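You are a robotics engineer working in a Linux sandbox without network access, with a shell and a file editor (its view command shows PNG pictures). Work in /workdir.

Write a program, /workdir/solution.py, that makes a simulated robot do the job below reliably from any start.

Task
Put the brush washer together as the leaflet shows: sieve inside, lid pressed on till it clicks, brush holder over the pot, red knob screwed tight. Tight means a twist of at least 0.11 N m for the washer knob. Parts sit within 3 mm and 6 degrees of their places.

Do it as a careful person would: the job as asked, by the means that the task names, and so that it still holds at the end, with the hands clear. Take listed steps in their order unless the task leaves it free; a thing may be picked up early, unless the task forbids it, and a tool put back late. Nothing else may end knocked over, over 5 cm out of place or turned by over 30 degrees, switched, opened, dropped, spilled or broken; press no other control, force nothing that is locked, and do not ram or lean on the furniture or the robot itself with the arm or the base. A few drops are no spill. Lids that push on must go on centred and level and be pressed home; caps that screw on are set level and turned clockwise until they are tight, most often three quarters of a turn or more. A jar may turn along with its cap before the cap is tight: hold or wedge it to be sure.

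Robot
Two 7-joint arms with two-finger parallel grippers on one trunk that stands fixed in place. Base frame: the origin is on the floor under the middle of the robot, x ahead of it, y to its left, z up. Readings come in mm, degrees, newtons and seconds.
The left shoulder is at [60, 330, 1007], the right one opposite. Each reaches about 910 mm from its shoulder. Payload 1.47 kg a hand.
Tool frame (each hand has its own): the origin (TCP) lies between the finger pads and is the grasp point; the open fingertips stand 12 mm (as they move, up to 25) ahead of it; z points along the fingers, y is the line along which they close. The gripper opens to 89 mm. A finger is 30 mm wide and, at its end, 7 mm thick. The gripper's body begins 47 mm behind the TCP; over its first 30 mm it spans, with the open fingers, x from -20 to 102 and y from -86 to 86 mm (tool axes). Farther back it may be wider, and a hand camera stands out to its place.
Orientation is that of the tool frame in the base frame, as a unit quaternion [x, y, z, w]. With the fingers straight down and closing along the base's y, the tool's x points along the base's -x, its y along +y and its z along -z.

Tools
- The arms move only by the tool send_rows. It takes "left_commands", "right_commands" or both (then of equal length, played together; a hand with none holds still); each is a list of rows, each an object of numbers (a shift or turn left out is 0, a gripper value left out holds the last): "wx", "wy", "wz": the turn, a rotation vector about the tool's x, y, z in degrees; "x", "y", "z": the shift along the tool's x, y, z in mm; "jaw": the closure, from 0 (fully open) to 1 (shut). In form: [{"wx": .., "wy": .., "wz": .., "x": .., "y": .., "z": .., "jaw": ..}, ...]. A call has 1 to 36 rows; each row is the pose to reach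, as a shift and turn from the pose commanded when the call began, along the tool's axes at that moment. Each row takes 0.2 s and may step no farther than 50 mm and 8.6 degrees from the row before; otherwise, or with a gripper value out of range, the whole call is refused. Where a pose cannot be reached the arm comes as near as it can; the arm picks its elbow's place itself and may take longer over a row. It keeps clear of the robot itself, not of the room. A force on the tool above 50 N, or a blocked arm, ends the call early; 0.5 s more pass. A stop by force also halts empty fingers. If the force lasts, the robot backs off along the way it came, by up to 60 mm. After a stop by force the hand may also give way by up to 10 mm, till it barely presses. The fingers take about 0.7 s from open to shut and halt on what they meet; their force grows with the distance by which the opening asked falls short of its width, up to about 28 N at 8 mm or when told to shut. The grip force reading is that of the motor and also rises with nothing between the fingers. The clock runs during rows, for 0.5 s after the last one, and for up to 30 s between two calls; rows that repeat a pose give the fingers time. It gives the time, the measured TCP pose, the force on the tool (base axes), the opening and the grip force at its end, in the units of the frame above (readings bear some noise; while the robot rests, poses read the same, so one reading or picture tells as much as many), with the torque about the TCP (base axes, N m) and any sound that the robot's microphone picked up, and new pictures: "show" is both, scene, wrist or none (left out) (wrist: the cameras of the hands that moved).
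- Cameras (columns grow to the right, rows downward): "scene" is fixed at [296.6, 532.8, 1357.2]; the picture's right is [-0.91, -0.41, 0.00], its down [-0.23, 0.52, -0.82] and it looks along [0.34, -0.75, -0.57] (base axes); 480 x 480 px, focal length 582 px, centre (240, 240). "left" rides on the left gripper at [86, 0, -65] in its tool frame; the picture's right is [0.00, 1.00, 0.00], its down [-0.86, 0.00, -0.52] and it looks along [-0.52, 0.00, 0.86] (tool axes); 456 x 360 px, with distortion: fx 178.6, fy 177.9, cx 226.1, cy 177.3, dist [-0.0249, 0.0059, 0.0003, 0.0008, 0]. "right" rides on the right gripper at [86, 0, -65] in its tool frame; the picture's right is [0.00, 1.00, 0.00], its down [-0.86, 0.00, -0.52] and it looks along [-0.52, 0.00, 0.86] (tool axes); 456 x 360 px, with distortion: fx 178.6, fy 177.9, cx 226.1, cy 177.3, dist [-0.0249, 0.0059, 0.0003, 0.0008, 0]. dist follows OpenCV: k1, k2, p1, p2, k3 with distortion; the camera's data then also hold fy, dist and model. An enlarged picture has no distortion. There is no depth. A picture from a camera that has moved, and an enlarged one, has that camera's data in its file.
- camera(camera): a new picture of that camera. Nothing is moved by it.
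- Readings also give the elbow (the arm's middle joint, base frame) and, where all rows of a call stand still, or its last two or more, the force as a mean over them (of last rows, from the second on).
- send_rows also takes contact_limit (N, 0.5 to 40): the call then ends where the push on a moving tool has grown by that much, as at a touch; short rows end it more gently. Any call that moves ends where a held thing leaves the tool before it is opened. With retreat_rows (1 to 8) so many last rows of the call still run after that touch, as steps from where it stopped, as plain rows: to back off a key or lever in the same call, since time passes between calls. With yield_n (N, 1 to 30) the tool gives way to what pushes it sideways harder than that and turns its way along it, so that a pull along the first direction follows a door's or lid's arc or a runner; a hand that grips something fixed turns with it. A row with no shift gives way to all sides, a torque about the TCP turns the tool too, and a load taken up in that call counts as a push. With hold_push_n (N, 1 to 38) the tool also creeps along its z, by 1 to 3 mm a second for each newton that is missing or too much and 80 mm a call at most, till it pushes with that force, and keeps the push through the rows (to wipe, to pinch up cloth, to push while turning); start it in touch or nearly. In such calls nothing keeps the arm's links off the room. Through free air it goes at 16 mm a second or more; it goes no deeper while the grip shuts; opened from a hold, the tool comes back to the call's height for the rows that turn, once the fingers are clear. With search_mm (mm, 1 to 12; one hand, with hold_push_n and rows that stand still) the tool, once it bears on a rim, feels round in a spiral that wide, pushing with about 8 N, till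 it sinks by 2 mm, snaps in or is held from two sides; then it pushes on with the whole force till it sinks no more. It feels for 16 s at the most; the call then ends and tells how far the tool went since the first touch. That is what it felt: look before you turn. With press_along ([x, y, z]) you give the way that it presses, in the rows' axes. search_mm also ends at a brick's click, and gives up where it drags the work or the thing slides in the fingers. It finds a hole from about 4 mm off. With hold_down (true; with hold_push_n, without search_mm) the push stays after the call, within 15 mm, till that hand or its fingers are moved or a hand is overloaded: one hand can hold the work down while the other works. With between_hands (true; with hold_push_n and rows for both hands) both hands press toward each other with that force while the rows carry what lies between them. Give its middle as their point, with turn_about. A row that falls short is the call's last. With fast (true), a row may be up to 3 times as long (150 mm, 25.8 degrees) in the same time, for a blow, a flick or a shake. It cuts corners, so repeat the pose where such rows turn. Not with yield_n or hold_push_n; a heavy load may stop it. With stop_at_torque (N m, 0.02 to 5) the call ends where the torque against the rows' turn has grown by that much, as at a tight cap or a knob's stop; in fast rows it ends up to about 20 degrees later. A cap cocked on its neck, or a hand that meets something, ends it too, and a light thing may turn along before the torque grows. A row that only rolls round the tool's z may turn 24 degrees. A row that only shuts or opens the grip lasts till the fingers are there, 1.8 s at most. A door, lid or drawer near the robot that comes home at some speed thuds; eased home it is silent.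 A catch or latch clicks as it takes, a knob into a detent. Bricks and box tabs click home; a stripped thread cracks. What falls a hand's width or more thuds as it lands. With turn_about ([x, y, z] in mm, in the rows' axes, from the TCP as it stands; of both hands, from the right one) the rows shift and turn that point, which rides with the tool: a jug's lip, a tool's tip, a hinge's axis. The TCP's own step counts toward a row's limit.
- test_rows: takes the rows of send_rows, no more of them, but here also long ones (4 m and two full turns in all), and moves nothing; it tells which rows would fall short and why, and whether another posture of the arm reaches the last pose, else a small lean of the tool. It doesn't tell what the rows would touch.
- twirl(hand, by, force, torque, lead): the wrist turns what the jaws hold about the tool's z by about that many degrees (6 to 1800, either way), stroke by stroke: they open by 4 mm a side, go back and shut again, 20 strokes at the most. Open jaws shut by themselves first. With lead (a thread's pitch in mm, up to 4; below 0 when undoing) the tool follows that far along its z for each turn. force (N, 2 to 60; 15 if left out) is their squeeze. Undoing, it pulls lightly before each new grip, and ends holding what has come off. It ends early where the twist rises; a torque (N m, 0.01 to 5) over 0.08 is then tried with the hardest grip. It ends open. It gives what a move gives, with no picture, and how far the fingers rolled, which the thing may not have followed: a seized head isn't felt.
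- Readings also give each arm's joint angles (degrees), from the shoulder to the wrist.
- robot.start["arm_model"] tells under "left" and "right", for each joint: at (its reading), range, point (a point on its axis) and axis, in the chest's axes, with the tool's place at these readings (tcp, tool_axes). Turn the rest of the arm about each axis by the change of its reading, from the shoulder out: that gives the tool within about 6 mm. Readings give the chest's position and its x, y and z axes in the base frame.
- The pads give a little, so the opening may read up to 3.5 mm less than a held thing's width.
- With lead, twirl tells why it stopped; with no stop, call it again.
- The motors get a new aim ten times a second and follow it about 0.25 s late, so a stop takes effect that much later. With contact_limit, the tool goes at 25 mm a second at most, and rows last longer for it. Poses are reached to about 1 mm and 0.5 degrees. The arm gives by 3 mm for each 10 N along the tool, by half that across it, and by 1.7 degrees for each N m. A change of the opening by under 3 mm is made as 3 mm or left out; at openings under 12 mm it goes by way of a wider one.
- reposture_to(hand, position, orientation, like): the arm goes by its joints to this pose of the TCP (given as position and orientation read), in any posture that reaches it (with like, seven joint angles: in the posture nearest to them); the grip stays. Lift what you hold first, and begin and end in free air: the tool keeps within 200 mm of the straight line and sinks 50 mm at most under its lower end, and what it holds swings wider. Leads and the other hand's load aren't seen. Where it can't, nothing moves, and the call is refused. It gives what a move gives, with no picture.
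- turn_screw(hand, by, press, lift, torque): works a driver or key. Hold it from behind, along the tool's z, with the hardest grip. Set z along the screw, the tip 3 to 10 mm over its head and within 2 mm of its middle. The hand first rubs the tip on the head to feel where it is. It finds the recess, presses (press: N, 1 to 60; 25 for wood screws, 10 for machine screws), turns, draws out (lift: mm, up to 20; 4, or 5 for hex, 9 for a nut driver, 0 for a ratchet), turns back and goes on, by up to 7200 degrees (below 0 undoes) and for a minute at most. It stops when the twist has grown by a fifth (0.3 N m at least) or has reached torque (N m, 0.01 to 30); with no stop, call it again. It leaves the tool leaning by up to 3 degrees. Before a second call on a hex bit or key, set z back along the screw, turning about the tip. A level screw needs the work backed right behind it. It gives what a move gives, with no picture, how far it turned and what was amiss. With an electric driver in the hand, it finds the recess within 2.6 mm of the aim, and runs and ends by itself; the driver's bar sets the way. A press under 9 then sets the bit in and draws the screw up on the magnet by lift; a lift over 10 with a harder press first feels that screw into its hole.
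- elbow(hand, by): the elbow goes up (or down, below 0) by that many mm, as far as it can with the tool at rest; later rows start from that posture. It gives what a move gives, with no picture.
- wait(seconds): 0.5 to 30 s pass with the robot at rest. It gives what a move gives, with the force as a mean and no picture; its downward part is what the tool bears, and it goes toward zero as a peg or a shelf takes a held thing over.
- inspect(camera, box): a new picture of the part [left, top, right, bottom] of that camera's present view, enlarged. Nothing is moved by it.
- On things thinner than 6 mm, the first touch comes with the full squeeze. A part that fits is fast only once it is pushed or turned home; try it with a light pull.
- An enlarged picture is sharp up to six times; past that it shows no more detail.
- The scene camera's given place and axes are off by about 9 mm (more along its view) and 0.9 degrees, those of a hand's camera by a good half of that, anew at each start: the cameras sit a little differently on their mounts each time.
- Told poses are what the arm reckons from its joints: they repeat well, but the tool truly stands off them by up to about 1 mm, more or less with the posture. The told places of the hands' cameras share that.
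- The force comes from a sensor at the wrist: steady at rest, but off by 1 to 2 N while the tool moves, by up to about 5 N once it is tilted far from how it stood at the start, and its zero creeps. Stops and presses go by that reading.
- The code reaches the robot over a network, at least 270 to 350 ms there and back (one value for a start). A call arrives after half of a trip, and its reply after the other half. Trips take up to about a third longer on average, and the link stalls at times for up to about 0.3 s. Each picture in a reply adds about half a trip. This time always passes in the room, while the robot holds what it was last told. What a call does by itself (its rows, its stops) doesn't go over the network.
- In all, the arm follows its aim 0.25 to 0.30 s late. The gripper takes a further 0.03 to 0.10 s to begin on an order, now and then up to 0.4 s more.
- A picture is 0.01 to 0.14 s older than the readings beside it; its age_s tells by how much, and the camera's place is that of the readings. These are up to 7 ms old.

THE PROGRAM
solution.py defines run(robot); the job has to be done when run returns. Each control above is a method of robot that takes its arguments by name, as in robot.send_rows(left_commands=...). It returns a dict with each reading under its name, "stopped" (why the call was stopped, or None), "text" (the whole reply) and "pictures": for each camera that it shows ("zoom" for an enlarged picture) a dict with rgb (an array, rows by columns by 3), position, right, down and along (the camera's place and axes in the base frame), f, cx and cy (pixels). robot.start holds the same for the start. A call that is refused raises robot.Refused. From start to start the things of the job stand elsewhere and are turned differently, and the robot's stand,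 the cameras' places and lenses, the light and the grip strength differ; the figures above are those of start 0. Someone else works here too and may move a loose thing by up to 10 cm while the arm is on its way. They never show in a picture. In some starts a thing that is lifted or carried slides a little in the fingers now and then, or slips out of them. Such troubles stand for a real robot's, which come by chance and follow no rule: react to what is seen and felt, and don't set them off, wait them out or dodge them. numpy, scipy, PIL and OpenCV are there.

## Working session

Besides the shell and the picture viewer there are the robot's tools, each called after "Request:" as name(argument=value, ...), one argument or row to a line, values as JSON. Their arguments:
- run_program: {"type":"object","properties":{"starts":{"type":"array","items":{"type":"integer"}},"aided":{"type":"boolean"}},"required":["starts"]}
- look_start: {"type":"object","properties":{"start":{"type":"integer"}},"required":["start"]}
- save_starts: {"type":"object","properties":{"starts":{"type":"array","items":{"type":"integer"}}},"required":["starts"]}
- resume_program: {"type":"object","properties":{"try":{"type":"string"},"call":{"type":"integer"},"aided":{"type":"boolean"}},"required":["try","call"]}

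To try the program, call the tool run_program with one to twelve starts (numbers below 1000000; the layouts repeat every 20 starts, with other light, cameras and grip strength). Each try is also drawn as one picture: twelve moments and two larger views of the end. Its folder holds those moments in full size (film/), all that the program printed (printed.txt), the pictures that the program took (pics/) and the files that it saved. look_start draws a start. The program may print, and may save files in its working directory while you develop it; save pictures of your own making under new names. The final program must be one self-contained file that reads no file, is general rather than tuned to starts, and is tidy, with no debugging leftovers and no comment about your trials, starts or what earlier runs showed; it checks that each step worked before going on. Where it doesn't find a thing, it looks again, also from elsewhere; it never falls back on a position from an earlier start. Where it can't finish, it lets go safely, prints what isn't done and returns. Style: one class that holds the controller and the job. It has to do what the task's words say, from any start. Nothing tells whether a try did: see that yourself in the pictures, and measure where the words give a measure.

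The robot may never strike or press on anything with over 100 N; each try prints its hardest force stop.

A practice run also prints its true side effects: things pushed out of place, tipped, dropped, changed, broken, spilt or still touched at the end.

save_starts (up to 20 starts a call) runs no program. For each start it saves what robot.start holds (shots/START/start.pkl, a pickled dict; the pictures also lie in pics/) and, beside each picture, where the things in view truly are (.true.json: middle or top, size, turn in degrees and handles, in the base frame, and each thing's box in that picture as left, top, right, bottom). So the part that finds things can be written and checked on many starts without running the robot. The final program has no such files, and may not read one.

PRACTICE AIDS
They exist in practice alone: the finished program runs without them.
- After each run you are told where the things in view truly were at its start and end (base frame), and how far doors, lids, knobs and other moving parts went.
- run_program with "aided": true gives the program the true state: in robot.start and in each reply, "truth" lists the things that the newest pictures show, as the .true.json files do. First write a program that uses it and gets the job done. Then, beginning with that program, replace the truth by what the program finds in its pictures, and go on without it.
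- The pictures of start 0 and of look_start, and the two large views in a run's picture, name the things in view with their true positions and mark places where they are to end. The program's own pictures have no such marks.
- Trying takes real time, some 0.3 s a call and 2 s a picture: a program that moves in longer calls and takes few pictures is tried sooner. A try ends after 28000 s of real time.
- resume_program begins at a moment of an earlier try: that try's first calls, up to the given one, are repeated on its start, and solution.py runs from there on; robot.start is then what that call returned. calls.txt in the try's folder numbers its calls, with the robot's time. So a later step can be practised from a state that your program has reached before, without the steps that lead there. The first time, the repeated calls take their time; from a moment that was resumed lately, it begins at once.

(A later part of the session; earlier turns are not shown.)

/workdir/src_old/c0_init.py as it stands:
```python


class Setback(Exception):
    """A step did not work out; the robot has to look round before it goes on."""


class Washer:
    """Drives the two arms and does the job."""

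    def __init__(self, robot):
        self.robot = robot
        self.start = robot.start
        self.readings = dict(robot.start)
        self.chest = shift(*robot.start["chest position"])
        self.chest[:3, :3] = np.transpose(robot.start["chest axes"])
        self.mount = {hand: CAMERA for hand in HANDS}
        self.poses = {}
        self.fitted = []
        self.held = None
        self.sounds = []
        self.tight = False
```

```bash
cd /workdir && cat src/p0_head.py src/p1_geom.py src/p1b_const.py src/p2_shapes.py src/p3_vision.py
```

```text
"""Assembles the brush washer: sieve, lid, post, brush holder and knob.

Poses are 4 x 4 matrices in the base frame; lengths are in mm and angles in degrees.
"""
from contextlib import suppress
from functools import lru_cache
from itertools import chain, product
from types import SimpleNamespace as Record

import cv2
import numpy as np
from scipy.ndimage import maximum_filter1d
from scipy.spatial.transform import Rotation


def shift(x=0.0, y=0.0, z=0.0):
    pose = np.eye(4)
    pose[:3, 3] = x, y, z
    return pose


def turn(x=0.0, y=0.0, z=0.0):
    """The pose that turns by this rotation vector."""
    pose = np.eye(4)
    pose[:3, :3] = cv2.Rodrigues(np.radians([x, y, z]))[0]
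    return pose


def inv(pose):
    back = np.eye(4)
    back[:3, :3] = pose[:3, :3].T
    back[:3, 3] = -pose[:3, 3] @ pose[:3, :3]
    return back


def apply(pose, points):
    return np.asarray(points, float) @ pose[:3, :3].T + pose[:3, 3]


def unit(vectors):
    return vectors / np.maximum(np.linalg.norm(vectors, axis=-1, keepdims=True), 1e-9)


def rotvec(pose):
    return Rotation.from_matrix(pose[:3, :3]).as_rotvec(degrees=True)


def nudged(pose, step):
    """The pose shifted by step[:3] and turned about its origin by step[3:], in base axes."""
    moved = turn(*step[3:]) @ pose
    moved[:3, 3] = pose[:3, 3] + step[:3]
    return moved


def offset(start, end):
    """The step for which nudged(start, step) is end."""
    return np.r_[end[:3, 3] - start[:3, 3], rotvec(end @ inv(start))]


def swing(start, end):
    """The shortest turn from one direction to another, as a rotation vector."""
    axis = np.cross(start, end)
    return unit(axis) * np.degrees(np.arctan2(np.linalg.norm(axis), np.dot(start, end)))


def heading(pose):
    return np.degrees(np.arctan2(pose[1, 0], pose[0, 0]))


def lean(pose):
    return np.degrees(np.arccos(np.clip(pose[2, 2], -1, 1)))


def wrap(angle, period=360):
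    return (angle + period / 2) % period - period / 2


UP = np.array([0.0, 0.0, 1.0])
DOWN = turn(y=180)
CORNERS = np.array([[1, 1], [1, -1], [-1, 1], [-1, -1]])

HANDS = {"left": 1, "right": -1}
OTHER = {"left": "right", "right": "left"}
CAMERA = shift(86, 0, -65) @ turn(z=90) @ turn(x=-31.1)
ROW_MM, ROW_DEGREES = 40, 8
STRAIGHTEST_ELBOW, WIDEST_ROLL, MOST_TWIST = 35, 155, 25
BLURS = 4, 3, 2, 1.2, 0.7, 0.4, 0.3
TABLE = 750.0
WORK_AREA = (280, 780), (-480, 440)
ON_THE_POT = 50, 79, 96
GRID_MM, GRID_RIM = 2.0, 95


def bar(x, y, z, corner=0.0, hollow=False, edges="tbs"):
    """An upright prism over these ranges; edges names what shows: top, bottom, sides."""
    low, high = np.array([x, y, z], float).T
    return Record(middle=(low + high) / 2, half=(high - low) / 2, corner=corner,
                  hollow=hollow, edges=edges)


def square(side, z, x=0.0, **more):
    return bar((x - side / 2, x + side / 2), (-side / 2, side / 2), z, **more)


def disc(radius, z, x=0.0, y=0.0, **more):
    return bar((x - radius, x + radius), (y - radius, y + radius), z, corner=radius, **more)


def outline(prism, spacing):
    """Points round a prism at its middle height, and the outline's directions there."""
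    core = prism.half[:2] - prism.corner
    points, ways = [], []
    for quarter in range(4):
        frame = turn(z=90 * quarter)[:3, :3]
        out, along = core[quarter % 2], core[1 - quarter % 2]
        count = int(np.ceil(2 * along / spacing - 1e-6))
        span = max(along - 0.6, 0.0)
        for at in (np.arange(count) + 0.5) / max(count, 1) * 2 - 1:
            points.append(frame @ (out + prism.corner, at * span, 0))
            ways.append(frame[:, 1])
        count = int(np.ceil(prism.corner * np.pi / 2 / spacing)) if prism.corner > core.min() / 4 else 0
        for at in (np.arange(count) + 0.5) / max(count, 1) * np.pi / 2:
            cos, sin = np.cos(at), np.sin(at)
            points.append(frame @ (out + prism.corner * cos, along + prism.corner * sin, 0))
            ways.append(frame @ (-sin, cos, 0))
    return np.array(points) + prism.middle, np.array(ways)


def shape(*prisms):
    """A rigid shape, with points on its level edges and a cloud of points on its skin."""
    points, ways, cloud = [np.zeros((0, 3))], [np.zeros((0, 3))], []
    for prism in prisms:
        ring, along = outline(prism, np.clip(prism.half[:2].sum() / 18, 1.2, 8))
        for edge, side in ("t", 1), ("b", -1):
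            if edge in prism.edges:
                points.append(ring + side * prism.half[2] * UP)
                ways.append(along)
        if not prism.hollow:
            ring = outline(prism, 9)[0]
            if not prism.corner:
                ring = np.vstack([ring, prism.middle + np.c_[CORNERS, np.zeros(4)] * prism.half])
            for height in np.linspace(-1, 1, 2 + int(prism.half[2] / 5)):
                cloud.append(ring + height * prism.half[2] * UP)
    solids, cloud = [prism for prism in prisms if not prism.hollow], np.vstack(cloud)
    return Record(prisms=prisms, points=np.vstack(points), ways=np.vstack(ways),
                  cloud=cloud, low=cloud.min(0), high=cloud.max(0),
                  middles=np.array([p.middle for p in solids]),
                  cores=np.array([p.half - (p.corner, p.corner, 0) for p in solids]),
                  corners=np.array([p.corner for p in solids]))


def lying(form, pose):
    """A shape turned as in pose, lying on z = 0 with its middle over the origin."""
    cloud = apply(pose, form.cloud)
    return shift(*-apply(pose, (form.low + form.high) / 2)[:2], -cloud[:, 2].min()) @ pose


def distance(form, points):
    """The signed distance of points from a shape, in the shape's frame; holes count as filled."""
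    beyond = np.abs(points[..., None, :] - form.middles) - form.cores
    x, y, z = beyond[..., 0], beyond[..., 1], beyond[..., 2]
    flat = np.hypot(np.maximum(x, 0), np.maximum(y, 0)) + np.minimum(np.maximum(x, y), 0) - form.corners
    each = np.hypot(np.maximum(flat, 0), np.maximum(z, 0)) + np.minimum(np.maximum(flat, z), 0)
    return each.min(-1)


def edges(form, eye):
    """Points and directions of a shape's level edges and of its sides as seen from eye."""
    points, ways = [form.points], [form.ways]
    for prism in form.prisms:
        if "s" not in prism.edges:
            continue
        count = int(np.clip(prism.half[2] / 0.8, 3, 30))
        heights = ((np.arange(count) + 0.5) / count * 2 - 1) * (prism.half[2] - 0.6)
        pivots = prism.middle[:2] + CORNERS * (prism.half[:2] - prism.corner)
        rays = pivots - eye[:2]
        ranges = np.linalg.norm(rays, axis=1)
        if np.all(np.abs(eye[:2] - prism.middle[:2]) < prism.half[:2] + 2):
            continue
        ahead = np.arctan2(*(prism.middle[:2] - eye[:2])[::-1])
        bearings = (np.arctan2(rays[:, 1], rays[:, 0]) - ahead + np.pi) % (2 * np.pi) - np.pi
        for side in 1, -1:
            grazing = bearings + side * np.arcsin(np.minimum(prism.corner / ranges, 1))
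            outer = np.argmax(side * grazing)
            angle = ahead + grazing[outer]
            foot = pivots[outer] + side * prism.corner * np.array([-np.sin(angle), np.cos(angle)])
            points.append(np.c_[np.tile(foot, (count, 1)), prism.middle[2] + heights])
            ways.append(np.tile(UP, (count, 1)))
    return np.vstack(points), np.vstack(ways)


def unhidden(points, eye, bodies):
    """Which points no body hides from eye; bodies are pairs of a shape and its pose."""
    rays = unit(eye - points)
    ranges = np.linalg.norm(eye - points, axis=1) - 45
    free = np.ones(len(points), bool)
    for form, pose in bodies:
        starts, ways = apply(inv(pose), points), rays @ pose[:3, :3]
        gone = np.full(len(points), 0.4)
        going = np.flatnonzero(free)
        while len(going):
            gap = distance(form, starts[going] + gone[going, None] * ways[going])
            free[going[gap < -0.1]] = False
            gone[going] += np.maximum(gap, 0.5 + 0.06 * gone[going])
            going = going[free[going] & (gone[going] < ranges[going])]
    return free


def separation(first, second, enough=30.0):
    """The least distance between two bodies, as far as it is under enough."""
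    least = enough
    for (form, pose), (other, place) in (first, second), (second, first):
        points = apply(inv(pose) @ place, other.cloud)
        near = np.all((points > form.low - enough) & (points < form.high + enough), axis=1)
        least = distance(form, points[near]).min(initial=least)
    return least


def project(view, points):
    """Pixels and depths of base-frame points."""
    local = apply(inv(view.pose), points)
    depths = np.maximum(local[..., 2], 1.0)
    return local[..., :2] / depths[..., None] * view.f + view.centre, depths


def framed(view, pixels, margin=2):
    return np.all((pixels > margin) & (pixels < np.array(view.rgb.shape[1::-1]) - 1 - margin), axis=-1)


def sample(image, pixels):
    return cv2.remap(image, pixels.astype(np.float32), None, cv2.INTER_LINEAR,
                     borderMode=cv2.BORDER_REPLICATE)


def make_view(picture, pose, hands=()):
    """A picture with its camera's pose, its colour gradients and the hands that it may show."""
    smooth = cv2.GaussianBlur(picture["rgb"].astype(np.float32), (0, 0), 0.8)
    slopes = [cv2.Sobel(smooth, cv2.CV_32F, x, 1 - x, scale=1 / 8) for x in (1, 0)]
    grain = np.percentile(np.linalg.norm(slopes[0], axis=2), 35)
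    return Record(pose=pose, f=picture["f"], centre=np.array([picture["cx"], picture["cy"]]) - 0.5,
                  rgb=smooth, slopes=slopes, grain=max(grain, 0.4), colours=colour_maps(smooth),
                  hands=list(hands), open=None, slack=(0.4, 0.08))


def visible_edges(view, form, pose, others):
    """The shape's edge points that the view shows, and their directions."""
    eye = view.pose[:3, 3]
    points, ways = edges(form, apply(inv(pose), eye))
    places = apply(pose, points)
    keep = framed(view, project(view, places)[0])
    keep &= np.abs(np.sum(unit(places - eye) * (ways @ pose[:3, :3].T), axis=1)) < 0.97
    keep[keep] = unhidden(places[keep], eye, [(form, pose), *others, *view.hands])
    return points[keep], ways[keep]


def match_edges(view, places, ways, reach):
    """Looks across projected edges; gives pixels, normals, and offsets and weights of edges found."""
    pixels = project(view, places)[0]
    along = unit(project(view, places + 0.1 * ways)[0] - pixels)
    normals = along[:, ::-1] * (1, -1)
    steps = np.arange(-reach - 1, reach + 2)
    grid = pixels[:, None] + steps[:, None] * normals[:, None]
    right, down = (sum(sample(slope, grid + side * along[:, None]) for side in (-1.5, 0, 1.5)) / 3
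                   for slope in view.slopes)
    across, astray = (np.linalg.norm(right * way[:, :1, None] + down * way[:, 1:, None], axis=2)
                      for way in (normals, along))
    before, here, after = across[:, :-2], across[:, 1:-1], across[:, 2:]
    strength = np.maximum(here - 2 * astray[:, 1:-1] - view.grain, 0)
    strength *= (here > before) & (here >= after) & framed(view, grid[:, 1:-1], 1)
    offsets = steps[1:-1] + 0.5 * (after - before) / np.maximum(2 * here - before - after, 1e-6)
    weights = strength / (strength + 3 * view.grain + 0.15 * strength.max(1, keepdims=True))
    best = np.argsort(-weights, axis=1)[:, :5]
    return (pixels, normals, np.take_along_axis(offsets, best, 1),
            np.take_along_axis(weights, best, 1))


def pulls(gaps, weights, blur):
    """How far each edge point is drawn by the edges near it, and how firmly."""
    shares = weights * np.exp(-0.5 * np.minimum(gaps / blur, 20) ** 2)
    total = shares.sum(1)
    return (shares * gaps).sum(1) / (total + 1e-9), total / (total + 0.15) * shares.max(1) ** 0.5


def pixel_slopes(view, places, normals, origin):
    """How pixels move along their normals as the places are nudged about origin."""
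    local = apply(inv(view.pose), places)
    sideways = np.c_[normals, -np.sum(normals * local[:, :2], axis=1) / local[:, 2]]
    slopes = sideways * (view.f / local[:, 2:]) @ view.pose[:3, :3].T
    return np.c_[slopes, np.radians(np.cross(places - origin, slopes))]


def fit(views, form, pose, slack, blurs, others=(), pivot=(0, 0, 0)):
    """Moves a shape till its edges lie on those in the views; the views give a little too.

    slack is how far it may well shift (mm), turn about the pivot in it (degrees) and stretch along
    y (a share). blurs are the distances (mm) over which edges attract, round by round. The score
    is the share of the edges that were found.
    """
    views = [Record(**vars(view)) for view in views]
    body, stretch = Record(pose=pose @ shift(*pivot)), 0.0
    movers = [*views, body]
    anchors = [mover.pose for mover in movers]
    prior = np.concatenate([*(np.repeat(view.slack, 3) for view in views), [*slack, 1e-6][:7]]) ** -2.0

    def placed(points):
        return (points - pivot) @ body.pose[:3, :3].T * (1, 1 + stretch, 1) + body.pose[:3, 3]

    for blur in blurs:
        matches = []
        for v, view in enumerate(views):
            points, ways = visible_edges(view, form, body.pose @ inv(shift(*pivot)), others)
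            if len(points) >= 8:
                width = max(blur * view.f / np.median(project(view, placed(points))[1]), 0.8)
                found = match_edges(view, placed(points), ways @ body.pose[:3, :3].T, int(2.5 * width + 3))
                matches.append((v, points, width, *found))
        for _ in range(3):
            normal = np.diag(prior)
            wanted = prior * np.concatenate([*(offset(m.pose, a) for m, a in zip(movers, anchors)), [-stretch]])
            for v, points, width, pixels, normals, offsets, weights in matches:
                view, places, origin = views[v], placed(points), body.pose[:3, 3]
                moved = np.sum((project(view, places)[0] - pixels) * normals, axis=1)
                gaps, trust = pulls(offsets - moved[:, None], weights, width)
                trust *= min(1, 100 / len(points)) / width ** 2
                own = pixel_slopes(view, places, normals, origin)
                slopes = np.c_[-pixel_slopes(view, places, normals, view.pose[:3, 3]), own,
                               own[:, 1] * (places[:, 1] - origin[1])]
                index = np.r_[6 * v:6 * v + 6, -7:0]
                normal[np.ix_(index, index)] += slopes.T * trust @ slopes
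                wanted[index] += slopes.T @ (trust * gaps)
            steps = np.linalg.solve(normal, wanted)
            stretch += steps[-1]
            for mover, step in zip(movers, steps[:-1].reshape(-1, 6)):
                mover.pose = nudged(mover.pose, step)
    hits = [(weights * (np.abs(offsets) < width + 0.4)).max(1) > 0.25
            for _, _, width, _, _, offsets, weights in matches]
    return Record(form=form, pose=body.pose @ inv(shift(*pivot)), views=views, stretch=stretch,
                  seen=sum(map(len, hits)), score=np.concatenate(hits).mean() if hits else 0.0)
```

```bash
cd /workdir && cat src/p4_parts.py src/p5_search.py src/p6_job.py
```

```text
def ring(radius, z, count=8, x=0.0):
    angles = np.arange(count) * 2 * np.pi / count
    return np.c_[x + radius * np.cos(angles), radius * np.sin(angles), np.full(count, z)]


@lru_cache(maxsize=None)
def hand_shape(gap):
    """The gripper, in its tool frame, at this opening."""
    tip = fingertip(gap)
    prisms = [bar((-22, 40), (-64, 64), (-77, -47)), bar((-40, 40), (-62, 62), (-250, -77), corner=25),
              bar((70, 103), (-17, 17), (-88, -48)), bar((40, 100), (-10, 10), (-160, -88)),
              bar((-66, -40), (-25, 25), (-145, -80))]
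    for side in 1, -1:
        def span(inner, outer):
            return sorted((side * inner, side * outer))
        prisms += [bar((-15, 16), span(gap / 2, gap / 2 + 7), (tip - 18, tip)),
                   bar((-15, 16), span(gap / 2, gap / 2 + 13), (tip - 46, tip - 16)),
                   bar((-18, 18), span(gap / 2 + 4, gap / 2 + 26), (tip - 58, tip - 34)),
                   bar((-18, 18), span(20, gap / 2 + 42), (-77, tip - 52))]
    return shape(*prisms)


def fingertip(gap):
    """How far the fingertips stand ahead of the TCP; the fingers swing on 55 mm links."""
    return np.sqrt(55 ** 2 - (gap / 2 - 8.5) ** 2) - 29.7


def open_fingers():
    """The outline of the wide open fingers that the hand's own camera sees."""
    lines = [((-14.11, 44.39, -22), 2, 29), ((-9, 44.42, 10.28), 0, 19), ((15.73, 46.6, 9.77), 1, 3.6),
             ((16.28, 51.33, -3), 2, 11), ((8.28, 58.31, -22), 2, 13)]
    form = shape(disc(1, (-60, -59), edges=""))
    for start, axis, length in lines:
        way = np.eye(3)[axis]
        line = start + np.linspace(0, length, max(4, int(length)))[:, None] * way
        form.points = np.vstack([form.points, line, line * (1, -1, 1)])
        form.ways = np.vstack([form.ways, np.tile(way, (2 * len(line), 1))])
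    return form


def thing(prisms, period, colours, falls=()):
    """A thing in its own frame, standing on z = 0.

    Edges in capitals show only once it has tipped over. period is the turn about z after which it
    looks the same (0 if round), colours has points where it shows a colour, and falls has the
    rotation vectors by which it may have tipped.
    """
    form = shape(*prisms)
    tipped = shape(*(Record(**{**vars(prism), "edges": prism.edges.lower()}) for prism in prisms))
    return Record(form=form, tipped=tipped, period=period, colours=colours,
                  middle=(form.low + form.high) / 2, falls=[lying(form, turn(*fall)) for fall in falls])


def pitches(*angles):
    return [(0, angle, 0) for angle in angles]


POT_AXIS, SOCKET_AXIS, HOLDER_HOLE = -16.0, 54.1, 50.55

THINGS = {
    "board": thing(
        [bar((-145, 145), (-100, 100), (0, 6), edges="t"),
         bar((-145, 145), (93.2, 100), (6, 17.8), edges="t"),
         bar((-116, -84), (24.2, 56), (6, 31), edges="ts")],
        360, {"brown": [(x, y, 6) for x in (-135, -45, 45, 135) for y in (-90, -5, 80)]}),
    "pot": thing(
        [bar((-72, 72), (-54, 54), (2.9, 7.4), corner=20.7, edges="tb"),
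         disc(44.86, (7.4, 78), x=POT_AXIS, edges="ts"),
         disc(43.14, (10, 78), x=POT_AXIS, hollow=True, edges="t"),
         square(21.65, (7.4, 47.85), x=SOCKET_AXIS, edges="ts"),
         square(12.8, (8, 47.85), x=SOCKET_AXIS, hollow=True, edges="t")],
        360, {"blue": [(x, side * y, 7) for side in (1, -1)
                       for x, y in ((62, 36), (45, 44), (25, 45), (-58, 42))],
              "dark": ring(6, 48, 3, SOCKET_AXIS)}),
    "sieve": thing(
        [disc(40.4, (0, 15.75), edges="tBS"), disc(2, (15.75, 70.5), edges="s"), disc(6.76, (70.5, 87.1))],
        0, {"grey": ring(27, 16, 6), "dark": ring(2, 82, 3)},
        pitches(12, 25, 40, 55, 75, 90, 102, 114)),
    "lid": thing(
        [disc(49.05, (0, 11.5), edges="tsB"), disc(26.04, (12.05, 29)),
         disc(22.85, (0, 29), hollow=True, edges="t"), disc(45.5, (0, 9), hollow=True, edges="B")],
        0, {"blue": ring(40, 12, 12)},
        pitches(12, 25, 40, 55, 150, 165, 180)),
    "post": thing(
        [square(11.55, (0.3, 139.5), corner=0.3), square(7.6, (139.5, 150.6), corner=0.2, edges="ts"),
         disc(2.97, (150.6, 165.3), edges="s"), disc(2, (165.3, 166), edges="t")],
        90, {"grey": [(0, 0, z) for z in range(8, 150, 14)]},
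        pitches(62, 72, 82, 90, 98, 108, 118)),
    "holder": thing(
        [bar((-61.5, 61.5), (-8.8, 8.8), (0, 11.8), edges="tsB"),
         square(9.35, (0, 11.8), x=HOLDER_HOLE, hollow=True, edges="tB"),
         bar((-58, 11), (-21, -8.8), (0, 11.5), edges="")],
        360, {"dark": [(x, 0, 6) for x in range(-55, 56, 10)]},
        [*pitches(-28, -14, 14, 28, 152, 166, 180, 194, 208), (-90, 0, 0)]),
    "knob": thing(
        [disc(13.2, (5, 13), edges="s"), disc(12.8, (4.6, 14), edges="t"), disc(12.9, (4.6, 5.6), edges="b"),
         disc(8.2, (0, 4.6), edges="BS"), disc(3.2, (0, 14), hollow=True, edges="t"),
         disc(4.3, (0, 3), hollow=True, edges="B")],
        0, {"red": ring(7, 9), "not red": ring(26, 9, 6)},
        pitches(25, 50, 90, 150, 180)),
}

# The small features that tell one end of a bar from the other, and their weight in a match.
MARKS = {
    "holder": (shape(*(bar((x, x + 0.1), (-19, -11), (7, 8), edges="t") for x in range(-53, 8, 6))), 0.3),
    "post": (shape(square(11.55, (0.3, 139.5), edges="tb"), *THINGS["post"].form.prisms[1:]), 0.6),
}


def form_of(name, pose):
    return THINGS[name].form if lean(pose) < 45 else THINGS[name].tipped


def middle(name, pose):
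    return apply(pose, THINGS[name].middle)


def colour_maps(rgb):
    """For each colour, how much every pixel has it; the bright tablecloth counts as white."""
    pixels = rgb.reshape(-1, 3)[::7]
    brightness = pixels.min(1)
    white = np.median(pixels[brightness >= np.percentile(brightness, 85)], axis=0)
    red, green, blue = np.moveaxis(rgb / white + 0.02, 2, 0)
    top, least = np.maximum(np.maximum(red, green), blue), np.minimum(np.minimum(red, green), blue)

    def ramp(value, off, on):
        return np.clip((value - off) / (on - off), 0, 1).astype(np.float32)

    redness, warmth, chroma = (red - green) / (red + green), (red - blue) / (red + blue), 1 - least / top
    return {"blue": ramp(warmth, -0.08, -0.2), "red": ramp(redness, 0.24, 0.34),
            "not red": ramp(redness, 0.34, 0.24),
            "brown": ramp(warmth, 0.08, 0.18) * ramp(redness, 0.38, 0.3),
            "dark": ramp(top, 0.6, 0.42) * ramp(top - least, 0.12, 0.06),
            "grey": ramp(chroma, 0.3, 0.18) * ramp(top, 0.25, 0.4)}


def tint(views, name, pose, others):
    """How well the views show the thing's colours where it would have them."""
    shares = []
    for view, (hue, spots) in product(views, THINGS[name].colours.items()):
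        places = apply(pose, spots)
        pixels = project(view, places)[0]
        keep = framed(view, pixels) & unhidden(places, view.pose[:3, 3], [*others, *view.hands])
        shares += list(sample(view.colours[hue], pixels[None])[0, keep])
    return np.mean(shares) if shares else 0.0


def open_pixels(view):
    """A map that is 1 where no hand is in the picture."""
    height, width = view.rgb.shape[:2]
    pixels = np.stack(np.meshgrid(np.linspace(0, width, 57), np.linspace(0, height, 45)), 2).reshape(-1, 2)
    rays = unit(np.c_[(pixels - view.centre) / view.f, np.ones(len(pixels))])
    free = unhidden(apply(view.pose, 260 * rays), view.pose[:3, 3], view.hands)
    free = cv2.erode(free.reshape(45, 57).astype(np.float32), np.ones((3, 3), np.uint8))
    return cv2.resize(free, (width, height))


def around(point, reach):
    return [(at - reach, at + reach) for at in point[:2]]


def level_maps(views, grid, height):
    """What the views show on a level plane: edges by their direction (0 to 7), and colours."""
    points = np.dstack([grid, np.full(grid.shape[:2], height)])
    sums, total = {}, 0.05
    for view in views:
        pixels = project(view, points)[0]
        weight = framed(view, pixels) * sample(view.open, pixels)
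        flat = sample(view.rgb, pixels)
        along_x, along_y = (cv2.Sobel(flat, cv2.CV_32F, k, 1 - k, scale=1 / 8) for k in (0, 1))
        slopes = [np.linalg.norm(np.cos(a) * along_y - np.sin(a) * along_x, axis=2)
                  for a in np.arange(8) * np.pi / 8]
        maps = {name: sample(image, pixels) for name, image in view.colours.items()}
        for k in range(8):
            edge = np.maximum(slopes[k] - 2 * slopes[k - 4] - view.grain, 0)
            edge = cv2.dilate((edge / (edge + 8 + 2 * view.grain)).astype(np.float32), np.ones((2, 2), np.uint8))
            maps[k] = cv2.blur(edge, (2, 2), anchor=(0, 0))
        sums = {key: sums.get(key, 0) + weight * image for key, image in maps.items()}
        total = total + weight
    return {key: np.pad((image / total).astype(np.float32), GRID_RIM) for key, image in sums.items()}


def candidates(views, name, rests, area, floor):
    """The poses in which a thing that rests on the floor fits the views best, with their scores."""
    for view in views:
        if view.open is None:
            view.open = open_pixels(view)
    grid = np.dstack(np.meshgrid(*(np.arange(*span, GRID_MM) for span in area), indexing="ij"))
    rows, columns = grid.shape[:2]
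    colours = THINGS[name].colours
    spots, hues = np.vstack(list(colours.values())), [hue for hue in colours for _ in colours[hue]]
    levels, found = {}, []

    def mean_of(points, keys):
        total = np.zeros((rows, columns), np.float32)
        for point, key in zip(points, keys):
            level = 6 * round(point[2] / 6)
            if level not in levels:
                levels[level] = level_maps(views, grid, floor + level)
            i, j = np.round(point[:2] / GRID_MM).astype(int) + GRID_RIM
            total += levels[level][key][i:i + rows, j:j + columns]
        return total / len(points)

    for rest in rests:
        form, eye = form_of(name, rest), apply(inv(rest), 1500 * UP)
        points, ways = edges(form, eye)
        keep = unhidden(points, eye, [(form, np.eye(4))]) & (np.abs(ways @ rest[2, :3]) < 0.6)
        points, ways = points[keep], ways[keep]
        keep = np.unique(np.round(points / 7), axis=0, return_index=True)[1]
        keep = keep[np.linspace(0, len(keep) - 1, min(len(keep), 70)).astype(int)]
        points, ways = points[keep], ways[keep]
        step = np.degrees(4 / np.linalg.norm(apply(rest, points)[:, :2], axis=1).max())
        yaws = [0] if THINGS[name].period == 0 and abs(rest[2, 2]) > 0.99 else np.arange(0, 360, step)
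        best, best_yaw = np.zeros((2, rows, columns), np.float32)
        for yaw in yaws:
            pose = turn(z=yaw) @ rest
            turned = ways @ pose[:3, :3].T
            bins = np.round(np.arctan2(turned[:, 1], turned[:, 0]) * 8 / np.pi).astype(int) % 8
            score = mean_of(apply(pose, points), bins) * mean_of(apply(pose, spots), hues)
            best_yaw[score > best] = yaw
            best = np.maximum(best, score)
        for _ in range(3):
            i, j = np.unravel_index(best.argmax(), best.shape)
            found.append((best[i, j], shift(*grid[i, j], floor) @ turn(z=best_yaw[i, j]) @ rest))
            best[max(i - 8, 0):i + 9, max(j - 8, 0):j + 9] = 0
    return found


def hold(name, width, points, slant, lowest=1.2, tip=(0, 0, 0), halfway=()):
    """The ways to grip a part at these points while it lies tipped by this rotation vector.

    The fingers close along a level line and lean by up to slant, their tips no deeper than lowest
    over the part's underside. halfway: how it may be put down if it can't be righted at once.
    """
    rest, reach, grips = lying(THINGS[name].form, turn(*tip)), fingertip(width), []
    flips = (0, 180) if any(tip) or THINGS[name].period == 360 else (0,)
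    for (number, point), flip, tilt in product(enumerate(points), flips, range(-slant, slant + 1, 10)):
        centred = shift(*apply(rest, point)) @ turn(z=flip) @ turn(y=tilt) @ DOWN
        poses = [centred @ shift(z=20 - reach)]
        if centred[2, 3] < lowest + 25:
            pose = centred @ shift(np.clip(tilt / 3, -9, 9), 0, 7 - reach)
            rise = lowest - apply(pose, [(-15, 0, reach), (16, 0, reach)])[:, 2].min()
            shallowest = 7 if THINGS[name].period else 7 - abs(tilt) / 12
            poses = [shift(z=rise + more) @ pose for more in np.arange(0, shallowest, 1.6)]
        grips += [Record(pose=inv(rest) @ pose, width=width, cost=6 * number + abs(tilt) + 6 * shallower)
                  for shallower, pose in enumerate(poses)]
    return Record(rest=rest, grips=sorted(grips, key=lambda grip: grip.cost),
                  halfway=[turn(*each) for each in halfway])


POT_RIM, POST_TOP = ring(45, 78, x=POT_AXIS), np.vstack([ring(9, 125), ring(9, 166)])
HOLDER_END = [(30, 0, 6), (45, 0, 6)]

# The parts in the leaflet's order. seat: its place in the pot's frame; base: the thing that takes
# it; mouth and foot: where the base and the part meet; entry: how far over its seat they meet;
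# home: under which height over its seat it is in; resting: how it lies there once let go.
PARTS = {
    "sieve": Record(
        seat=shift(POT_AXIS, 0, 9.2), base="pot", mouth=POT_RIM, foot=ring(41, 8),
        entry=69, home=5, resting=np.eye(4),
        holds=[hold("sieve", 13.5, [(0, 0, 79)], 40),
               hold("sieve", 13.5, [(0, 0, 79)], 60, tip=(0, -90, 0), halfway=pitches(-30)),
               hold("sieve", 13.5, [(0, 0, 79)], 60, tip=(0, -114, 0), halfway=pitches(-30, -90))]),
    "lid": Record(
        seat=shift(POT_AXIS, 0, 67.5), base="pot", mouth=POT_RIM, foot=ring(49, 0),
        entry=10.5, home=5, resting=np.eye(4),
        holds=[hold("lid", 52, [(0, 0, 20)], 30, lowest=13.6),
               hold("lid", 4, [(0, 47, 4)], 60, lowest=21.5, tip=(0, 180, 0),
                    halfway=pitches(45, -45, 60, -60, 68, -68))]),
    "post": Record(
        seat=shift(SOCKET_AXIS, 0, 8), base="pot", mouth=ring(16, 48, x=SOCKET_AXIS), foot=ring(9, 0),
        entry=40, home=5, resting=np.eye(4),
        holds=[hold("post", 12, [(0, 0, 123)], 40),
               hold("post", 12, [(0, 0, z) for z in (120, 95, 70, 45, 20)], 60, tip=(0, -90, 0))]),
    "holder": Record(
        seat=shift(SOCKET_AXIS - HOLDER_HOLE, 0, 148), base="post", mouth=POST_TOP,
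        foot=ring(11, 0, x=HOLDER_HOLE), entry=26, home=5,
        resting=shift(HOLDER_HOLE) @ turn(y=-6.5) @ shift(-HOLDER_HOLE, 0, 0.5),
        holds=[hold("holder", 18, HOLDER_END, 20, lowest=1.5),
               hold("holder", 12, HOLDER_END, 20, tip=(-90, 0, 0), halfway=[(-45, 0, 0), (-52, 0, 0)]),
               hold("holder", 18, HOLDER_END, 60, tip=(0, 180, 0), halfway=pitches(-55, -68, -78))]),
    "knob": Record(
        seat=shift(SOCKET_AXIS, 0, 160), base="post", mouth=POST_TOP, foot=ring(13, 0),
        entry=14, home=10, resting=shift(z=6),
        holds=[hold("knob", 26, [(0, 0, 7)], 30, lowest=2.4),
               hold("knob", 26, [(0, 0, 9)], 60, tip=(0, -90, 0), halfway=pitches(-15)),
               hold("knob", 26, [(0, 0, 9)], 60, tip=(0, 180, 0), halfway=pitches(-90))]),
}
LEANS = {"post": (4, 8), "holder": (12, 4), "knob": (25, 6)}
BLOCK = shift(-100, 40, 6)
SIDESTEPS = [(0, 0), (-20, 0), (0, 35), (0, -35), (-60, 25), (-60, -25), (-20, 60), (-20, -60),
             (45, 45), (45, -45)]
FINGER_ROOM = 24
HOVER = 65
STEEPEST = 72
TIGHT = 0.17


def turns(name, pose):
    """The poses in which a thing looks just as it does in this one."""
    return [pose @ turn(z=angle) for angle in range(0, 360, THINGS[name].period or 15)]


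def look_alikes(name, pose):
    """The pose, and those that are easily taken for it: end for end, upside down or slid along."""
    centre = shift(*THINGS[name].middle * (1, 0, 1))
    flips = {"holder": [(0, 0, 180), (0, 180, 0), (180, 0, 0), (90, 0, 0), (-90, 0, 0)],
             "knob": [(180, 0, 0)], "lid": [(180, 0, 0)], "post": [(180, 0, 0)]}.get(name, [])
    slides = sorted(range(-48, 49, 8), key=abs) if name == "post" else [0]
    return [pose @ shift(z=slide) @ centre @ turn(*flip) @ inv(centre)
            for slide in slides for flip in [(0, 0, 0), *flips]]


def leanings(pose, tilt, count):
    """The pose, and so many round it that lean by tilt."""
    return [pose, *(pose @ turn(*way) for way in ring(tilt, 0, count))]


def nearest_hold(name, pose):
    """The hold for the way in which the part lies, and the pose turned about its axis to match."""
    return max(product(PARTS[name].holds, turns(name, pose)),
               key=lambda pair: pair[0].rest[2, :3] @ pair[1][2, :3])


def settled(name, pose, floor):
    """The nearest pose in which the part lies flat on a floor."""
    best, pose = nearest_hold(name, pose)
    tipped = turn(*swing(pose[:3, :3] @ best.rest[2, :3], UP)) @ pose
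    return shift(*middle(name, pose)[:2], floor) @ lying(THINGS[name].form, tipped)


def unrolled(name, pose):
    """The pose into which a lying bar rolls as the fingers shut on its sides."""
    if name != "holder" and (name != "post" or lean(pose) < 45):
        return pose
    length = 0 if name == "holder" else 2
    side = min((pose[:3, k] for k in range(3) if k != length), key=lambda side: abs(side[2]))
    level = unit(np.cross(UP, pose[:3, length]))
    centre = shift(*apply(pose, THINGS[name].middle * (1, 0, 1)))
    return centre @ turn(*swing(side, level * np.sign(level @ side))) @ inv(centre) @ pose


def raised(pose, height):
    """The pose, lifted if it is lower than this."""
    return shift(z=max(height - pose[2, 3], 0)) @ pose


def backed(tool, by):
    """The tool drawn back upward, without moving along the line on which it closes."""
    return shift(*by * unit(UP - tool[2, 1] * tool[:3, 1])) @ tool


class Setback(Exception):
    """A step did not work out; the robot has to look round before it goes on."""
```

```bash
cd /workdir && cat src/c0_init.py src/c1_arm.py src/c2_see.py src/c3_plan.py
```

```text
class Washer:
    """Drives the two arms and does the job."""

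    def __init__(self, robot):
        self.robot = robot
        self.start = robot.start
        self.readings = dict(robot.start)
        self.chest = shift(*robot.start["chest position"])
        self.chest[:3, :3] = np.transpose(robot.start["chest axes"])
        self.mount = {hand: CAMERA for hand in HANDS}
        self.poses = {}
        self.astray = set()
        self.last_place = {}
        self.fitted = []
        self.held = None
        self.clicked = False
        self.tight = False

    # ---- arms ----

    def call(self, control, **arguments):
        """Uses one of the robot's controls and keeps its readings."""
        try:
            reply = getattr(self.robot, control)(**arguments)
        except self.robot.Refused as refusal:
            raise Setback(f"{control} was refused: {refusal}") from refusal
        self.readings.update(reply)
        if self.held and self.held.name == "lid" and "snap" in str(reply.get("heard")):
            self.clicked = True
        return reply

    def tool(self, hand):
        pose = shift(*self.readings[hand + "_position"])
        pose[:3, :3] = Rotation.from_quat(self.readings[hand + "_orientation"]).as_matrix()
        return pose

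    def gap(self, hand):
        return self.readings[hand + "_finger_gap"]

    def joints(self, hand):
        return self.readings[hand + "_joint angles"]

    def wind(self, hand):
        return self.joints(hand)[6]

    def hand_body(self, hand):
        return hand_shape(round(self.gap(hand))), self.tool(hand)

    def forward(self, hand, joints):
        """Tool positions, tool axes and Jacobians for rows of joint angles."""
        arm = self.start["arm_model"][hand]
        axes, origin = np.tile(self.chest[:3, :3], (len(joints), 1, 1)), self.chest[:3, 3]
        pivots, spins = [], []
        for point, axis, angles in zip(arm["point"], arm["axis"], (joints - arm["at"]).T):
            pivots.append(axes @ point + origin)
            spins.append(axes @ axis)
            axes = axes @ Rotation.from_rotvec(np.outer(angles, axis), degrees=True).as_matrix()
            origin = pivots[-1] - axes @ point
        places = axes @ arm["tcp"] + origin
        pivots, spins = np.stack(pivots, 1), np.stack(spins, 1)
        sweeps = np.radians(np.cross(spins, places[:, None] - pivots))
        jacobians = np.concatenate([sweeps, 4 * spins], axis=2).transpose(0, 2, 1)
        return places, axes @ np.transpose(arm["tool_axes"]), jacobians

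    def postures(self, hand, poses):
        """Elbow-up joint angles for tool poses, and the degrees left to the nearest limit."""
        poses = np.reshape(poses, (-1, 4, 4))
        joints = np.tile([0.0, -5, 0, 105, 0, 75, 0], (len(poses), 1))
        first = self.start["arm_model"][hand]
        rays = poses[:, :3, 3] - 200 * poses[:, :3, 2] - apply(self.chest, first["point"][0])
        joints[:, 0] = np.degrees(np.arctan2(rays[:, 1], rays[:, 0])) * first["axis"][0][2]
        axes = self.forward(hand, joints)[1]
        roll = axes.transpose(0, 2, 1) @ poses[:, :3, :3]
        joints[:, 6] = self.roll_sense(hand) * np.degrees(
            np.arctan2(roll[:, 1, 0] - roll[:, 0, 1], roll[:, 0, 0] + roll[:, 1, 1]))
        for count in range(30):
            places, axes, jacobians = self.forward(hand, joints)
            twists = Rotation.from_matrix(poses[:, :3, :3] @ axes.transpose(0, 2, 1))
            errors = np.c_[poses[:, :3, 3] - places, 4 * twists.as_rotvec(degrees=True)]
            drift = -joints * [0, 0, 0.3 * (count < 22), 0, 0, 0, 0]
            squares = jacobians @ jacobians.transpose(0, 2, 1) + 0.05 * np.eye(6)
            wanted = errors[..., None] - jacobians @ drift[..., None]
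            steps = drift + (jacobians.transpose(0, 2, 1) @ np.linalg.solve(squares, wanted))[..., 0]
            joints += steps * np.minimum(1, 20 / (np.abs(steps).max(1, keepdims=True) + 1e-9))
        joints[:, 6] = wrap(joints[:, 6])
        low, high = np.array(first["range"], float).T
        low[3], low[6], high[6] = STRAIGHTEST_ELBOW, -WIDEST_ROLL, WIDEST_ROLL
        spare = np.minimum(joints - low, high - joints).min(1)
        return joints, np.where(np.linalg.norm(errors, axis=1) < 1, spare, -100.0)

    def roll_sense(self, hand):
        arm = self.start["arm_model"][hand]
        return np.sign(np.dot(arm["axis"][6], arm["tool_axes"][2]))

    def path(self, hand, start, goal, wind=None):
        """Poses along a straight line, rolling the way round that the wrist allows."""
        tip = swing(start[:3, 2], goal[:3, 2])
        roll = heading(inv(turn(*tip) @ start) @ goal)
        if wind is not None:
            needed = self.roll_sense(hand) * (self.postures(hand, goal)[0][0, 6] - wind)
            roll += 360 * round((needed - roll) / 360)
        way = goal[:3, 3] - start[:3, 3]
        count = max(np.linalg.norm(way) / ROW_MM, np.hypot(np.linalg.norm(tip), roll) / ROW_DEGREES)
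        count = int(np.ceil(max(count, 1)))
        return [nudged(start, np.r_[way, tip] * part) @ turn(z=roll * part)
                for part in np.arange(1, count + 1) / count]

    def follow(self, hand, poses, gap=None, **limits):
        """Sends the tool through poses; gives the last reply."""
        for first in range(0, len(poses), 21):
            steps = [inv(self.tool(hand)) @ pose for pose in poses[first:first + 21]]
            rows = [dict(zip(("x", "y", "z", "wx", "wy", "wz"), np.r_[step[:3, 3], rotvec(step)].tolist()))
                    for step in steps]
            if gap is not None:
                rows = [dict(row, jaw=float(np.clip(1 - gap / 89, 0, 1))) for row in rows]
            reply = self.call("send_rows", **{hand + "_commands": rows}, **limits)
            if reply["stopped"] or not self.near(hand, poses[first:first + 21][-1], 8):
                break
        return reply

    def move(self, hand, goal, **more):
        return self.follow(hand, self.path(hand, self.tool(hand), goal), **more)

    def creep(self, hand, goal, step, **limits):
        """A straight move in rows of so many mm."""
        start = self.tool(hand)
        way = offset(start, goal)
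        count = int(np.ceil(max(np.linalg.norm(way[:3]) / step, 1)))
        return self.follow(hand, [nudged(start, way * k / count) for k in range(1, count + 1)], **limits)

    def open_to(self, hand, gap):
        return self.follow(hand, [self.tool(hand)], gap=gap)

    def press(self, hand, force, seconds, **more):
        """Pushes straight down with this force."""
        return self.follow(hand, [self.tool(hand)] * round(seconds / 0.2), hold_push_n=force,
                           press_along=(-self.tool(hand)[2, :3]).tolist(), **more)

    # ---- cameras ----

    def look(self, hand, points, margin=6.0):
        """An enlarged view of these points and of so many mm round them, or None if out of sight."""
        lens = self.start["pictures"][hand]
        camera = self.tool(hand) @ self.mount[hand]
        local = apply(inv(camera), points)
        local = local[local[:, 2] > 20]
        if not len(local):
            return None
        rays = np.clip(local[:, :2] / local[:, 2:], -1.5, 1.5)
        rays *= 1 + lens["dist"][0] * np.sum(rays ** 2, axis=1, keepdims=True)
        pixels = rays * lens["f"] + (lens["cx"], lens["cy"])
        size = np.array(lens["rgb"].shape[1::-1])
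        rim = margin * lens["f"] / local[:, 2].min()
        low, high = np.clip(pixels.min(0) - rim, 0, size), np.clip(pixels.max(0) + rim, 0, size)
        if np.any(high - low < 2):
            return None
        half = size * np.clip(((high - low) / size).max(), 1 / 6, 1) / 2
        middle = np.clip((low + high) / 2, half, size - half)
        box = np.round(np.r_[middle - half, middle + half]).astype(int).tolist()
        picture = self.call("inspect", camera=hand, box=box)["pictures"]["zoom"]
        loads = [(THINGS[self.held.name].form, self.load_pose())] if self.held else []
        return make_view(picture, camera, [*map(self.hand_body, HANDS), *loads])

    def calibrate(self, hand):
        """Finds where the hand's camera truly sits, from how it sees the open fingers."""
        form = open_fingers()
        self.open_to(hand, 89)
        tool = self.tool(hand)
        view = self.look(hand, apply(tool, form.points), margin=14)
        view.hands, view.pose = [], CAMERA
        best = Record(score=-1)
        for depth in range(-24, 25, 6):
            for right, down in [(0, 0), (5, 0), (-5, 0), (0, 5), (0, -5)]:
                view.pose, view.slack = CAMERA @ shift(right, down, depth), (8, 0.4)
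                fingers = fit([view], form, np.eye(4), [1e-3] * 6, (3, 2, 1.2, 0.6, 0.3, 0.2, 0.1))
                best = max(best, fingers, key=lambda trial: trial.score)
        if best.score < 0.8:
            return False
        self.mount[hand] = best.views[0].pose
        return True

    # ---- planning ----

    def bodies(self, skip=()):
        return [(THINGS[name].form, pose) for name, pose in self.poses.items() if name not in skip]

    def load(self, hand):
        return self.held if self.held and self.held.hand == hand else None

    def depth(self):
        """The work space's range of x: from the table's edge to about where the leaflet stands."""
        backs = [self.poses[name][0, 3] + more for name, more in (("board", 135), ("pot", 95))
                 if name in self.poses]
        return (max(backs) - 290, max(backs)) if "board" in self.poses else WORK_AREA[0]

    def room(self, hand, tools, gap, skip=(), load=None):
        """For each tool pose, how far the hand and its load stay from all that is not skipped.

        Only a third of the way to the leaning leaflet counts, since its place is not measured.
        """
        others = self.bodies(skip) + [self.hand_body(each) for each in HANDS if each not in (hand, *skip)]
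        riders = [(hand_shape(round(gap)), np.eye(4))]
        if load:
            riders.append((THINGS[load.name].form, load.pose))
        back, rooms = self.depth()[1], []
        for tool in tools:
            gaps = []
            for form, pose in riders:
                x, _, z = apply(tool @ pose, form.cloud).T
                gaps += [z.min() - TABLE, np.min(np.maximum(back + 0.5 * (z - TABLE) - x, z - TABLE - 260)) / 3]
                gaps += [separation((form, tool @ pose), other) for other in others]
            rooms.append(min(gaps))
        return np.array(rooms)

    def stance(self, hand, grip, places, skip, wind, rise=HOVER, play=FINGER_ROOM):
        """The best of these places for a part so gripped, as to reach, room and sight, or None."""
        places = np.reshape(places, (-1, 4, 4))
        tools = places @ grip.pose
        lowest = (tools[:, 2, :3] @ hand_shape(round(grip.width)).cloud.T).min(1) + tools[:, 2, 3]
        slants = np.degrees(np.arccos(np.clip(-tools[:, 2, 2], -1, 1)))
        keep = (lowest > TABLE) & (slants < STEEPEST)
        if not keep.any():
            return None
        places, tools = places[keep], tools[keep]
        joints, spare = self.postures(hand, [*tools, *(shift(z=rise) @ tools)])
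        spare = spare.reshape(2, -1).min(0)
        costs = (np.maximum(25 - spare, 0) + 0.03 * np.abs(joints[:len(tools), 6] - wind)
                 + (np.maximum(slants[keep] - 30, 0) / 4) ** 2 + 25 * (joints[:len(tools), 5] < 15))
        if len(skip) > 1:
            costs += 5 * (1 - tools[:, :3, 0] @ self.poses["pot"][:3, 0])
        best, skip, wide = Record(cost=np.inf), [*skip, *HANDS], grip.width + play
        for k in sorted(np.flatnonzero(spare > 3), key=costs.__getitem__):
            if costs[k] >= best.cost:
                break
            if any(self.room(hand, [tools[k]], gap, skip)[0] < 0.4 for gap in (grip.width, wide)):
                continue
            room = self.room(hand, [backed(tools[k], by) for by in (8, 28, 48)], wide, skip).min()
            cost = costs[k] + 4 * max(8 - room, 0)
            if room > 2 and cost < best.cost:
                best = Record(cost=cost, place=places[k], tool=tools[k], wind=joints[k, 6], opening=wide)
        return best if best.cost < np.inf else None

    def taking(self, hand, grip, name, source):
        """The stance for taking a loose part; in a tight spot the fingers open less, or come aslant."""
        skip = [name, PARTS[name].base] if self.off_seat(name, source)[0] < 25 else [name]
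        options = [(0, [0], FINGER_ROOM), (25, [0], 10)]
        if name == "post" and lean(source) > 45:
            options.append((60, [18, -18], 10))
        for cost, rolls, play in options:
            places = [place @ turn(z=roll) for place in turns(name, source) for roll in rolls]
            found = self.stance(hand, grip, places, skip, self.wind(hand), play=play)
            if found:
                found.cost += cost
                return found
        return None

    def free_spots(self, name, rest):
        """Poses on the board in which the part, turned as in rest, lies well clear of all else."""
        form, board = THINGS[name].form, self.poses["board"]
        if name == "post" and lean(rest) < 1:
            return [board @ BLOCK]
        others = [*self.bodies([name, "board"]), (shape(square(32, (0, 25))), board @ BLOCK)]
        spots = []
        for x, y in product(range(-120, 121, 20), range(-60, 61, 20)):
            spot = shift(*apply(board, (x, y, 6))) @ lying(form, rest)
            if np.all(np.abs(apply(inv(board) @ spot, form.cloud)[:, :2]) < (138, 88)):
                room = min(separation((form, spot), other, 80) for other in others)
                spots += [(np.hypot(x - 50, 2 * y) - 2 * room, spot)] * bool(room > 12)
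        return [spot for _, spot in sorted(spots, key=lambda pair: pair[0])[:4]]

    def lay_bys(self, name, source):
        """Lists of places on the board where the part may be put down, the more upright first."""
        now = nearest_hold(name, source)[0]
        others = [each.rest for each in PARTS[name].holds[1:] if self.held and each is not now]
        for rest in [np.eye(4), *now.halfway, now.rest, *others]:
            drop = shift(z=7 * (lean(rest) > 1 or lean(source) > 45))
            yaws = [(0, 30, -30), (60, -60, 90, -90)]
            if name in ("holder", "lid"):
                yaws = [range(0, 360, 30)]
            for group in [[0]] if lean(rest) < 1 and name != "holder" else yaws:
                yield [place for yaw in group for spot in self.free_spots(name, turn(z=yaw) @ rest)
                       for place in turns(name, drop @ spot)]

    def plan(self, name, to_seat=True, favoured=None):
        """How to move the part next: to its seat, or else to where it will be easier to take."""
        if not {"board", "pot"} <= set(self.poses) or not (self.held or name in self.poses):
            raise Setback(f"the {name}, the board or the pot is not to be seen")
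        part, takes = PARTS[name], {}
        if self.held:
            source, hands = self.load_pose(), [self.held.hand]
            grips = [Record(pose=inv(self.held.pose), width=self.held.width, cost=0)]
            takes[0, hands[0]] = Record(cost=0, wind=self.wind(hands[0]))
        else:
            source, hands = unrolled(name, self.poses[name]), HANDS
            grips = nearest_hold(name, source)[0].grips
        goals = [turns(name, self.seat(name))] * to_seat
        for stage, places in enumerate(chain(goals, self.lay_bys(name, source))):
            seated, best = stage < len(goals), Record(cost=np.inf)
            for (number, grip), hand in product(enumerate(grips), hands):
                if grip.cost >= best.cost:
                    break
                if all(lean(place @ grip.pose) < 180 - STEEPEST for place in places):
                    continue
                if (number, hand) not in takes:
                    takes[number, hand] = self.taking(hand, grip, name, source)
                take = takes[number, hand]
                put = take and self.stance(hand, grip, places, [name] + [part.base] * seated, take.wind,
                                           part.entry * seated + 30)
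                cost = grip.cost + take.cost + put.cost + 25 * (favoured == OTHER[hand]) if put else np.inf
                if cost < best.cost:
                    best = Record(cost=cost, hand=hand, width=grip.width, take=take, put=put, seated=seated)
            if best.cost < np.inf:
                return best
        raise Setback(f"no way to move the {name}")

    def low_road(self, hand, goal, margin):
        """A path on which the load can't fall far: along the table's middle, just over what is there."""
        load, start = self.held, self.tool(hand)
        vias = np.array([start, start, *self.path(hand, start, goal, self.wind(hand)), goal])
        for via in vias[1:-1]:
            x, _, z = apply(via @ load.pose, THINGS[load.name].form.cloud).T
            inland = min(np.linalg.norm((via - end)[:2, 3]) for end in (start, goal))
            via[0, 3] += np.clip(np.mean(self.depth()) - x.mean(), -inland, inland)
            via[2, 3] += TABLE + 20 - z.min()
            while via[2, 3] < goal[2, 3] + 120 and self.room(hand, [via], load.gap, load=load)[0] < margin + 2:
                via[2, 3] += 8
        vias[1:-1, 2, 3] = maximum_filter1d(vias[:, 2, 3], 3)[1:-1]
        return [pose for leg in zip(vias, vias[1:]) for pose in self.path(hand, *leg)]

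    def detours(self, hand, goal, margin):
        """Paths by which the hand may go to the goal, the lowest first."""
        start, wind = self.tool(hand), self.wind(hand)
        if self.load(hand) and np.linalg.norm((goal - start)[:2, 3]) > 120:
            yield self.low_road(hand, goal, margin)
        yield self.path(hand, start, goal, wind)
        shoulder = apply(self.chest, self.start["arm_model"][hand]["point"][0])
        for rise, back in sorted(product(range(0, 200, 25), (0, 60, 130)), key=sum):
            level = max(start[2, 3], goal[2, 3]) + rise
            up, over = (shift(*back * unit(shoulder[:2] - end[:2, 3]), level - end[2, 3]) @ end
                        for end in (start, goal))
            yield self.path(hand, start, up) + self.path(hand, up, over, wind) + self.path(hand, over, goal)

    def way(self, hand, goal, gap):
        """The lowest path to the goal that keeps clear of things, or else the nearest to that."""
        load, best = self.load(hand), Record(fault=np.inf)
        margin = min(12, self.room(hand, [self.tool(hand), goal], gap, load=load).min() - 1)
        for poses in self.detours(hand, goal, margin):
            fault = max(margin - self.room(hand, poses, gap, load=load).min(), 0)
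            if fault < best.fault:
                fault += 5 * np.mean(self.postures(hand, poses)[1] < 0)
            if fault < best.fault:
                best = Record(poses=poses, fault=fault)
            if not fault:
                break
        return best

    def swing_to(self, hand, goal):
        """Goes by the joints to a pose, elbow up, if the swing is clear; tells whether it went."""
        wanted, spare = self.postures(hand, goal)
        places, axes, _ = self.forward(hand, np.linspace(self.joints(hand), wanted[0], 15))
        swept = np.tile(np.eye(4), (len(places), 1, 1))
        swept[:, :3, :3], swept[:, :3, 3] = axes, places + self.tool(hand)[:3, 3] - places[0]
        room = self.room(hand, swept, self.gap(hand), load=self.load(hand))
        if spare[0] > 0 and room.min() > min(room[0], 25) - 4:
            with suppress(Setback):
                self.call("reposture_to", hand=hand, position=goal[:3, 3].tolist(), like=wanted[0].tolist(),
                          orientation=Rotation.from_matrix(goal[:3, :3]).as_quat().tolist())
                return True
        return False

    def straighten(self, hand, goal):
        """Does by the joints what rows won't do: untwists the arm, or bends its wrist the other way."""
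        tool, joints = self.tool(hand), self.joints(hand)
        if joints[5] * self.postures(hand, goal)[0][0, 5] < 0:
            for height in TABLE + np.array([110, 200, 300, 400]):
                self.check_move(hand, self.move(hand, raised(self.tool(hand), height)))
                if self.swing_to(hand, raised(goal, height)):
                    return
        elif abs(joints[2]) > MOST_TWIST:
            any(self.swing_to(hand, shift(z=rise) @ tool) for rise in range(0, 240, 40))

    def near(self, hand, goal, mm):
        miss = offset(self.tool(hand), goal)
        return np.linalg.norm(miss[:3]) < mm and np.linalg.norm(miss[3:]) < 3

    def check_move(self, hand, reply):
        """Makes sure that a move through free air ran to its end, with the load still gripped."""
        load = self.load(hand)
        if load and self.gap(hand) < load.gap - 2:
            raise Setback(f"the {load.name} has slipped")
        if reply["stopped"]:
            raise Setback(f"the {hand} arm was stopped")

    def travel(self, hand, goal, gap=None):
        """Takes the hand to the goal round the known things."""
        for _ in range(2):
            self.straighten(hand, goal)
            way = self.way(hand, goal, max(self.gap(hand), gap or 0))
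            self.check_move(hand, self.follow(hand, way.poses, gap))
            if self.near(hand, goal, 12):
                return
        raise Setback(f"the {hand} arm fell short")

    def park(self, hand):
        """Takes the hand out of the other one's way."""
        goal = shift(350, HANDS[hand] * 470, 1060) @ turn(z=HANDS[hand] * 60) @ DOWN
        if not self.near(hand, goal, 20):
            self.travel(hand, goal)
```

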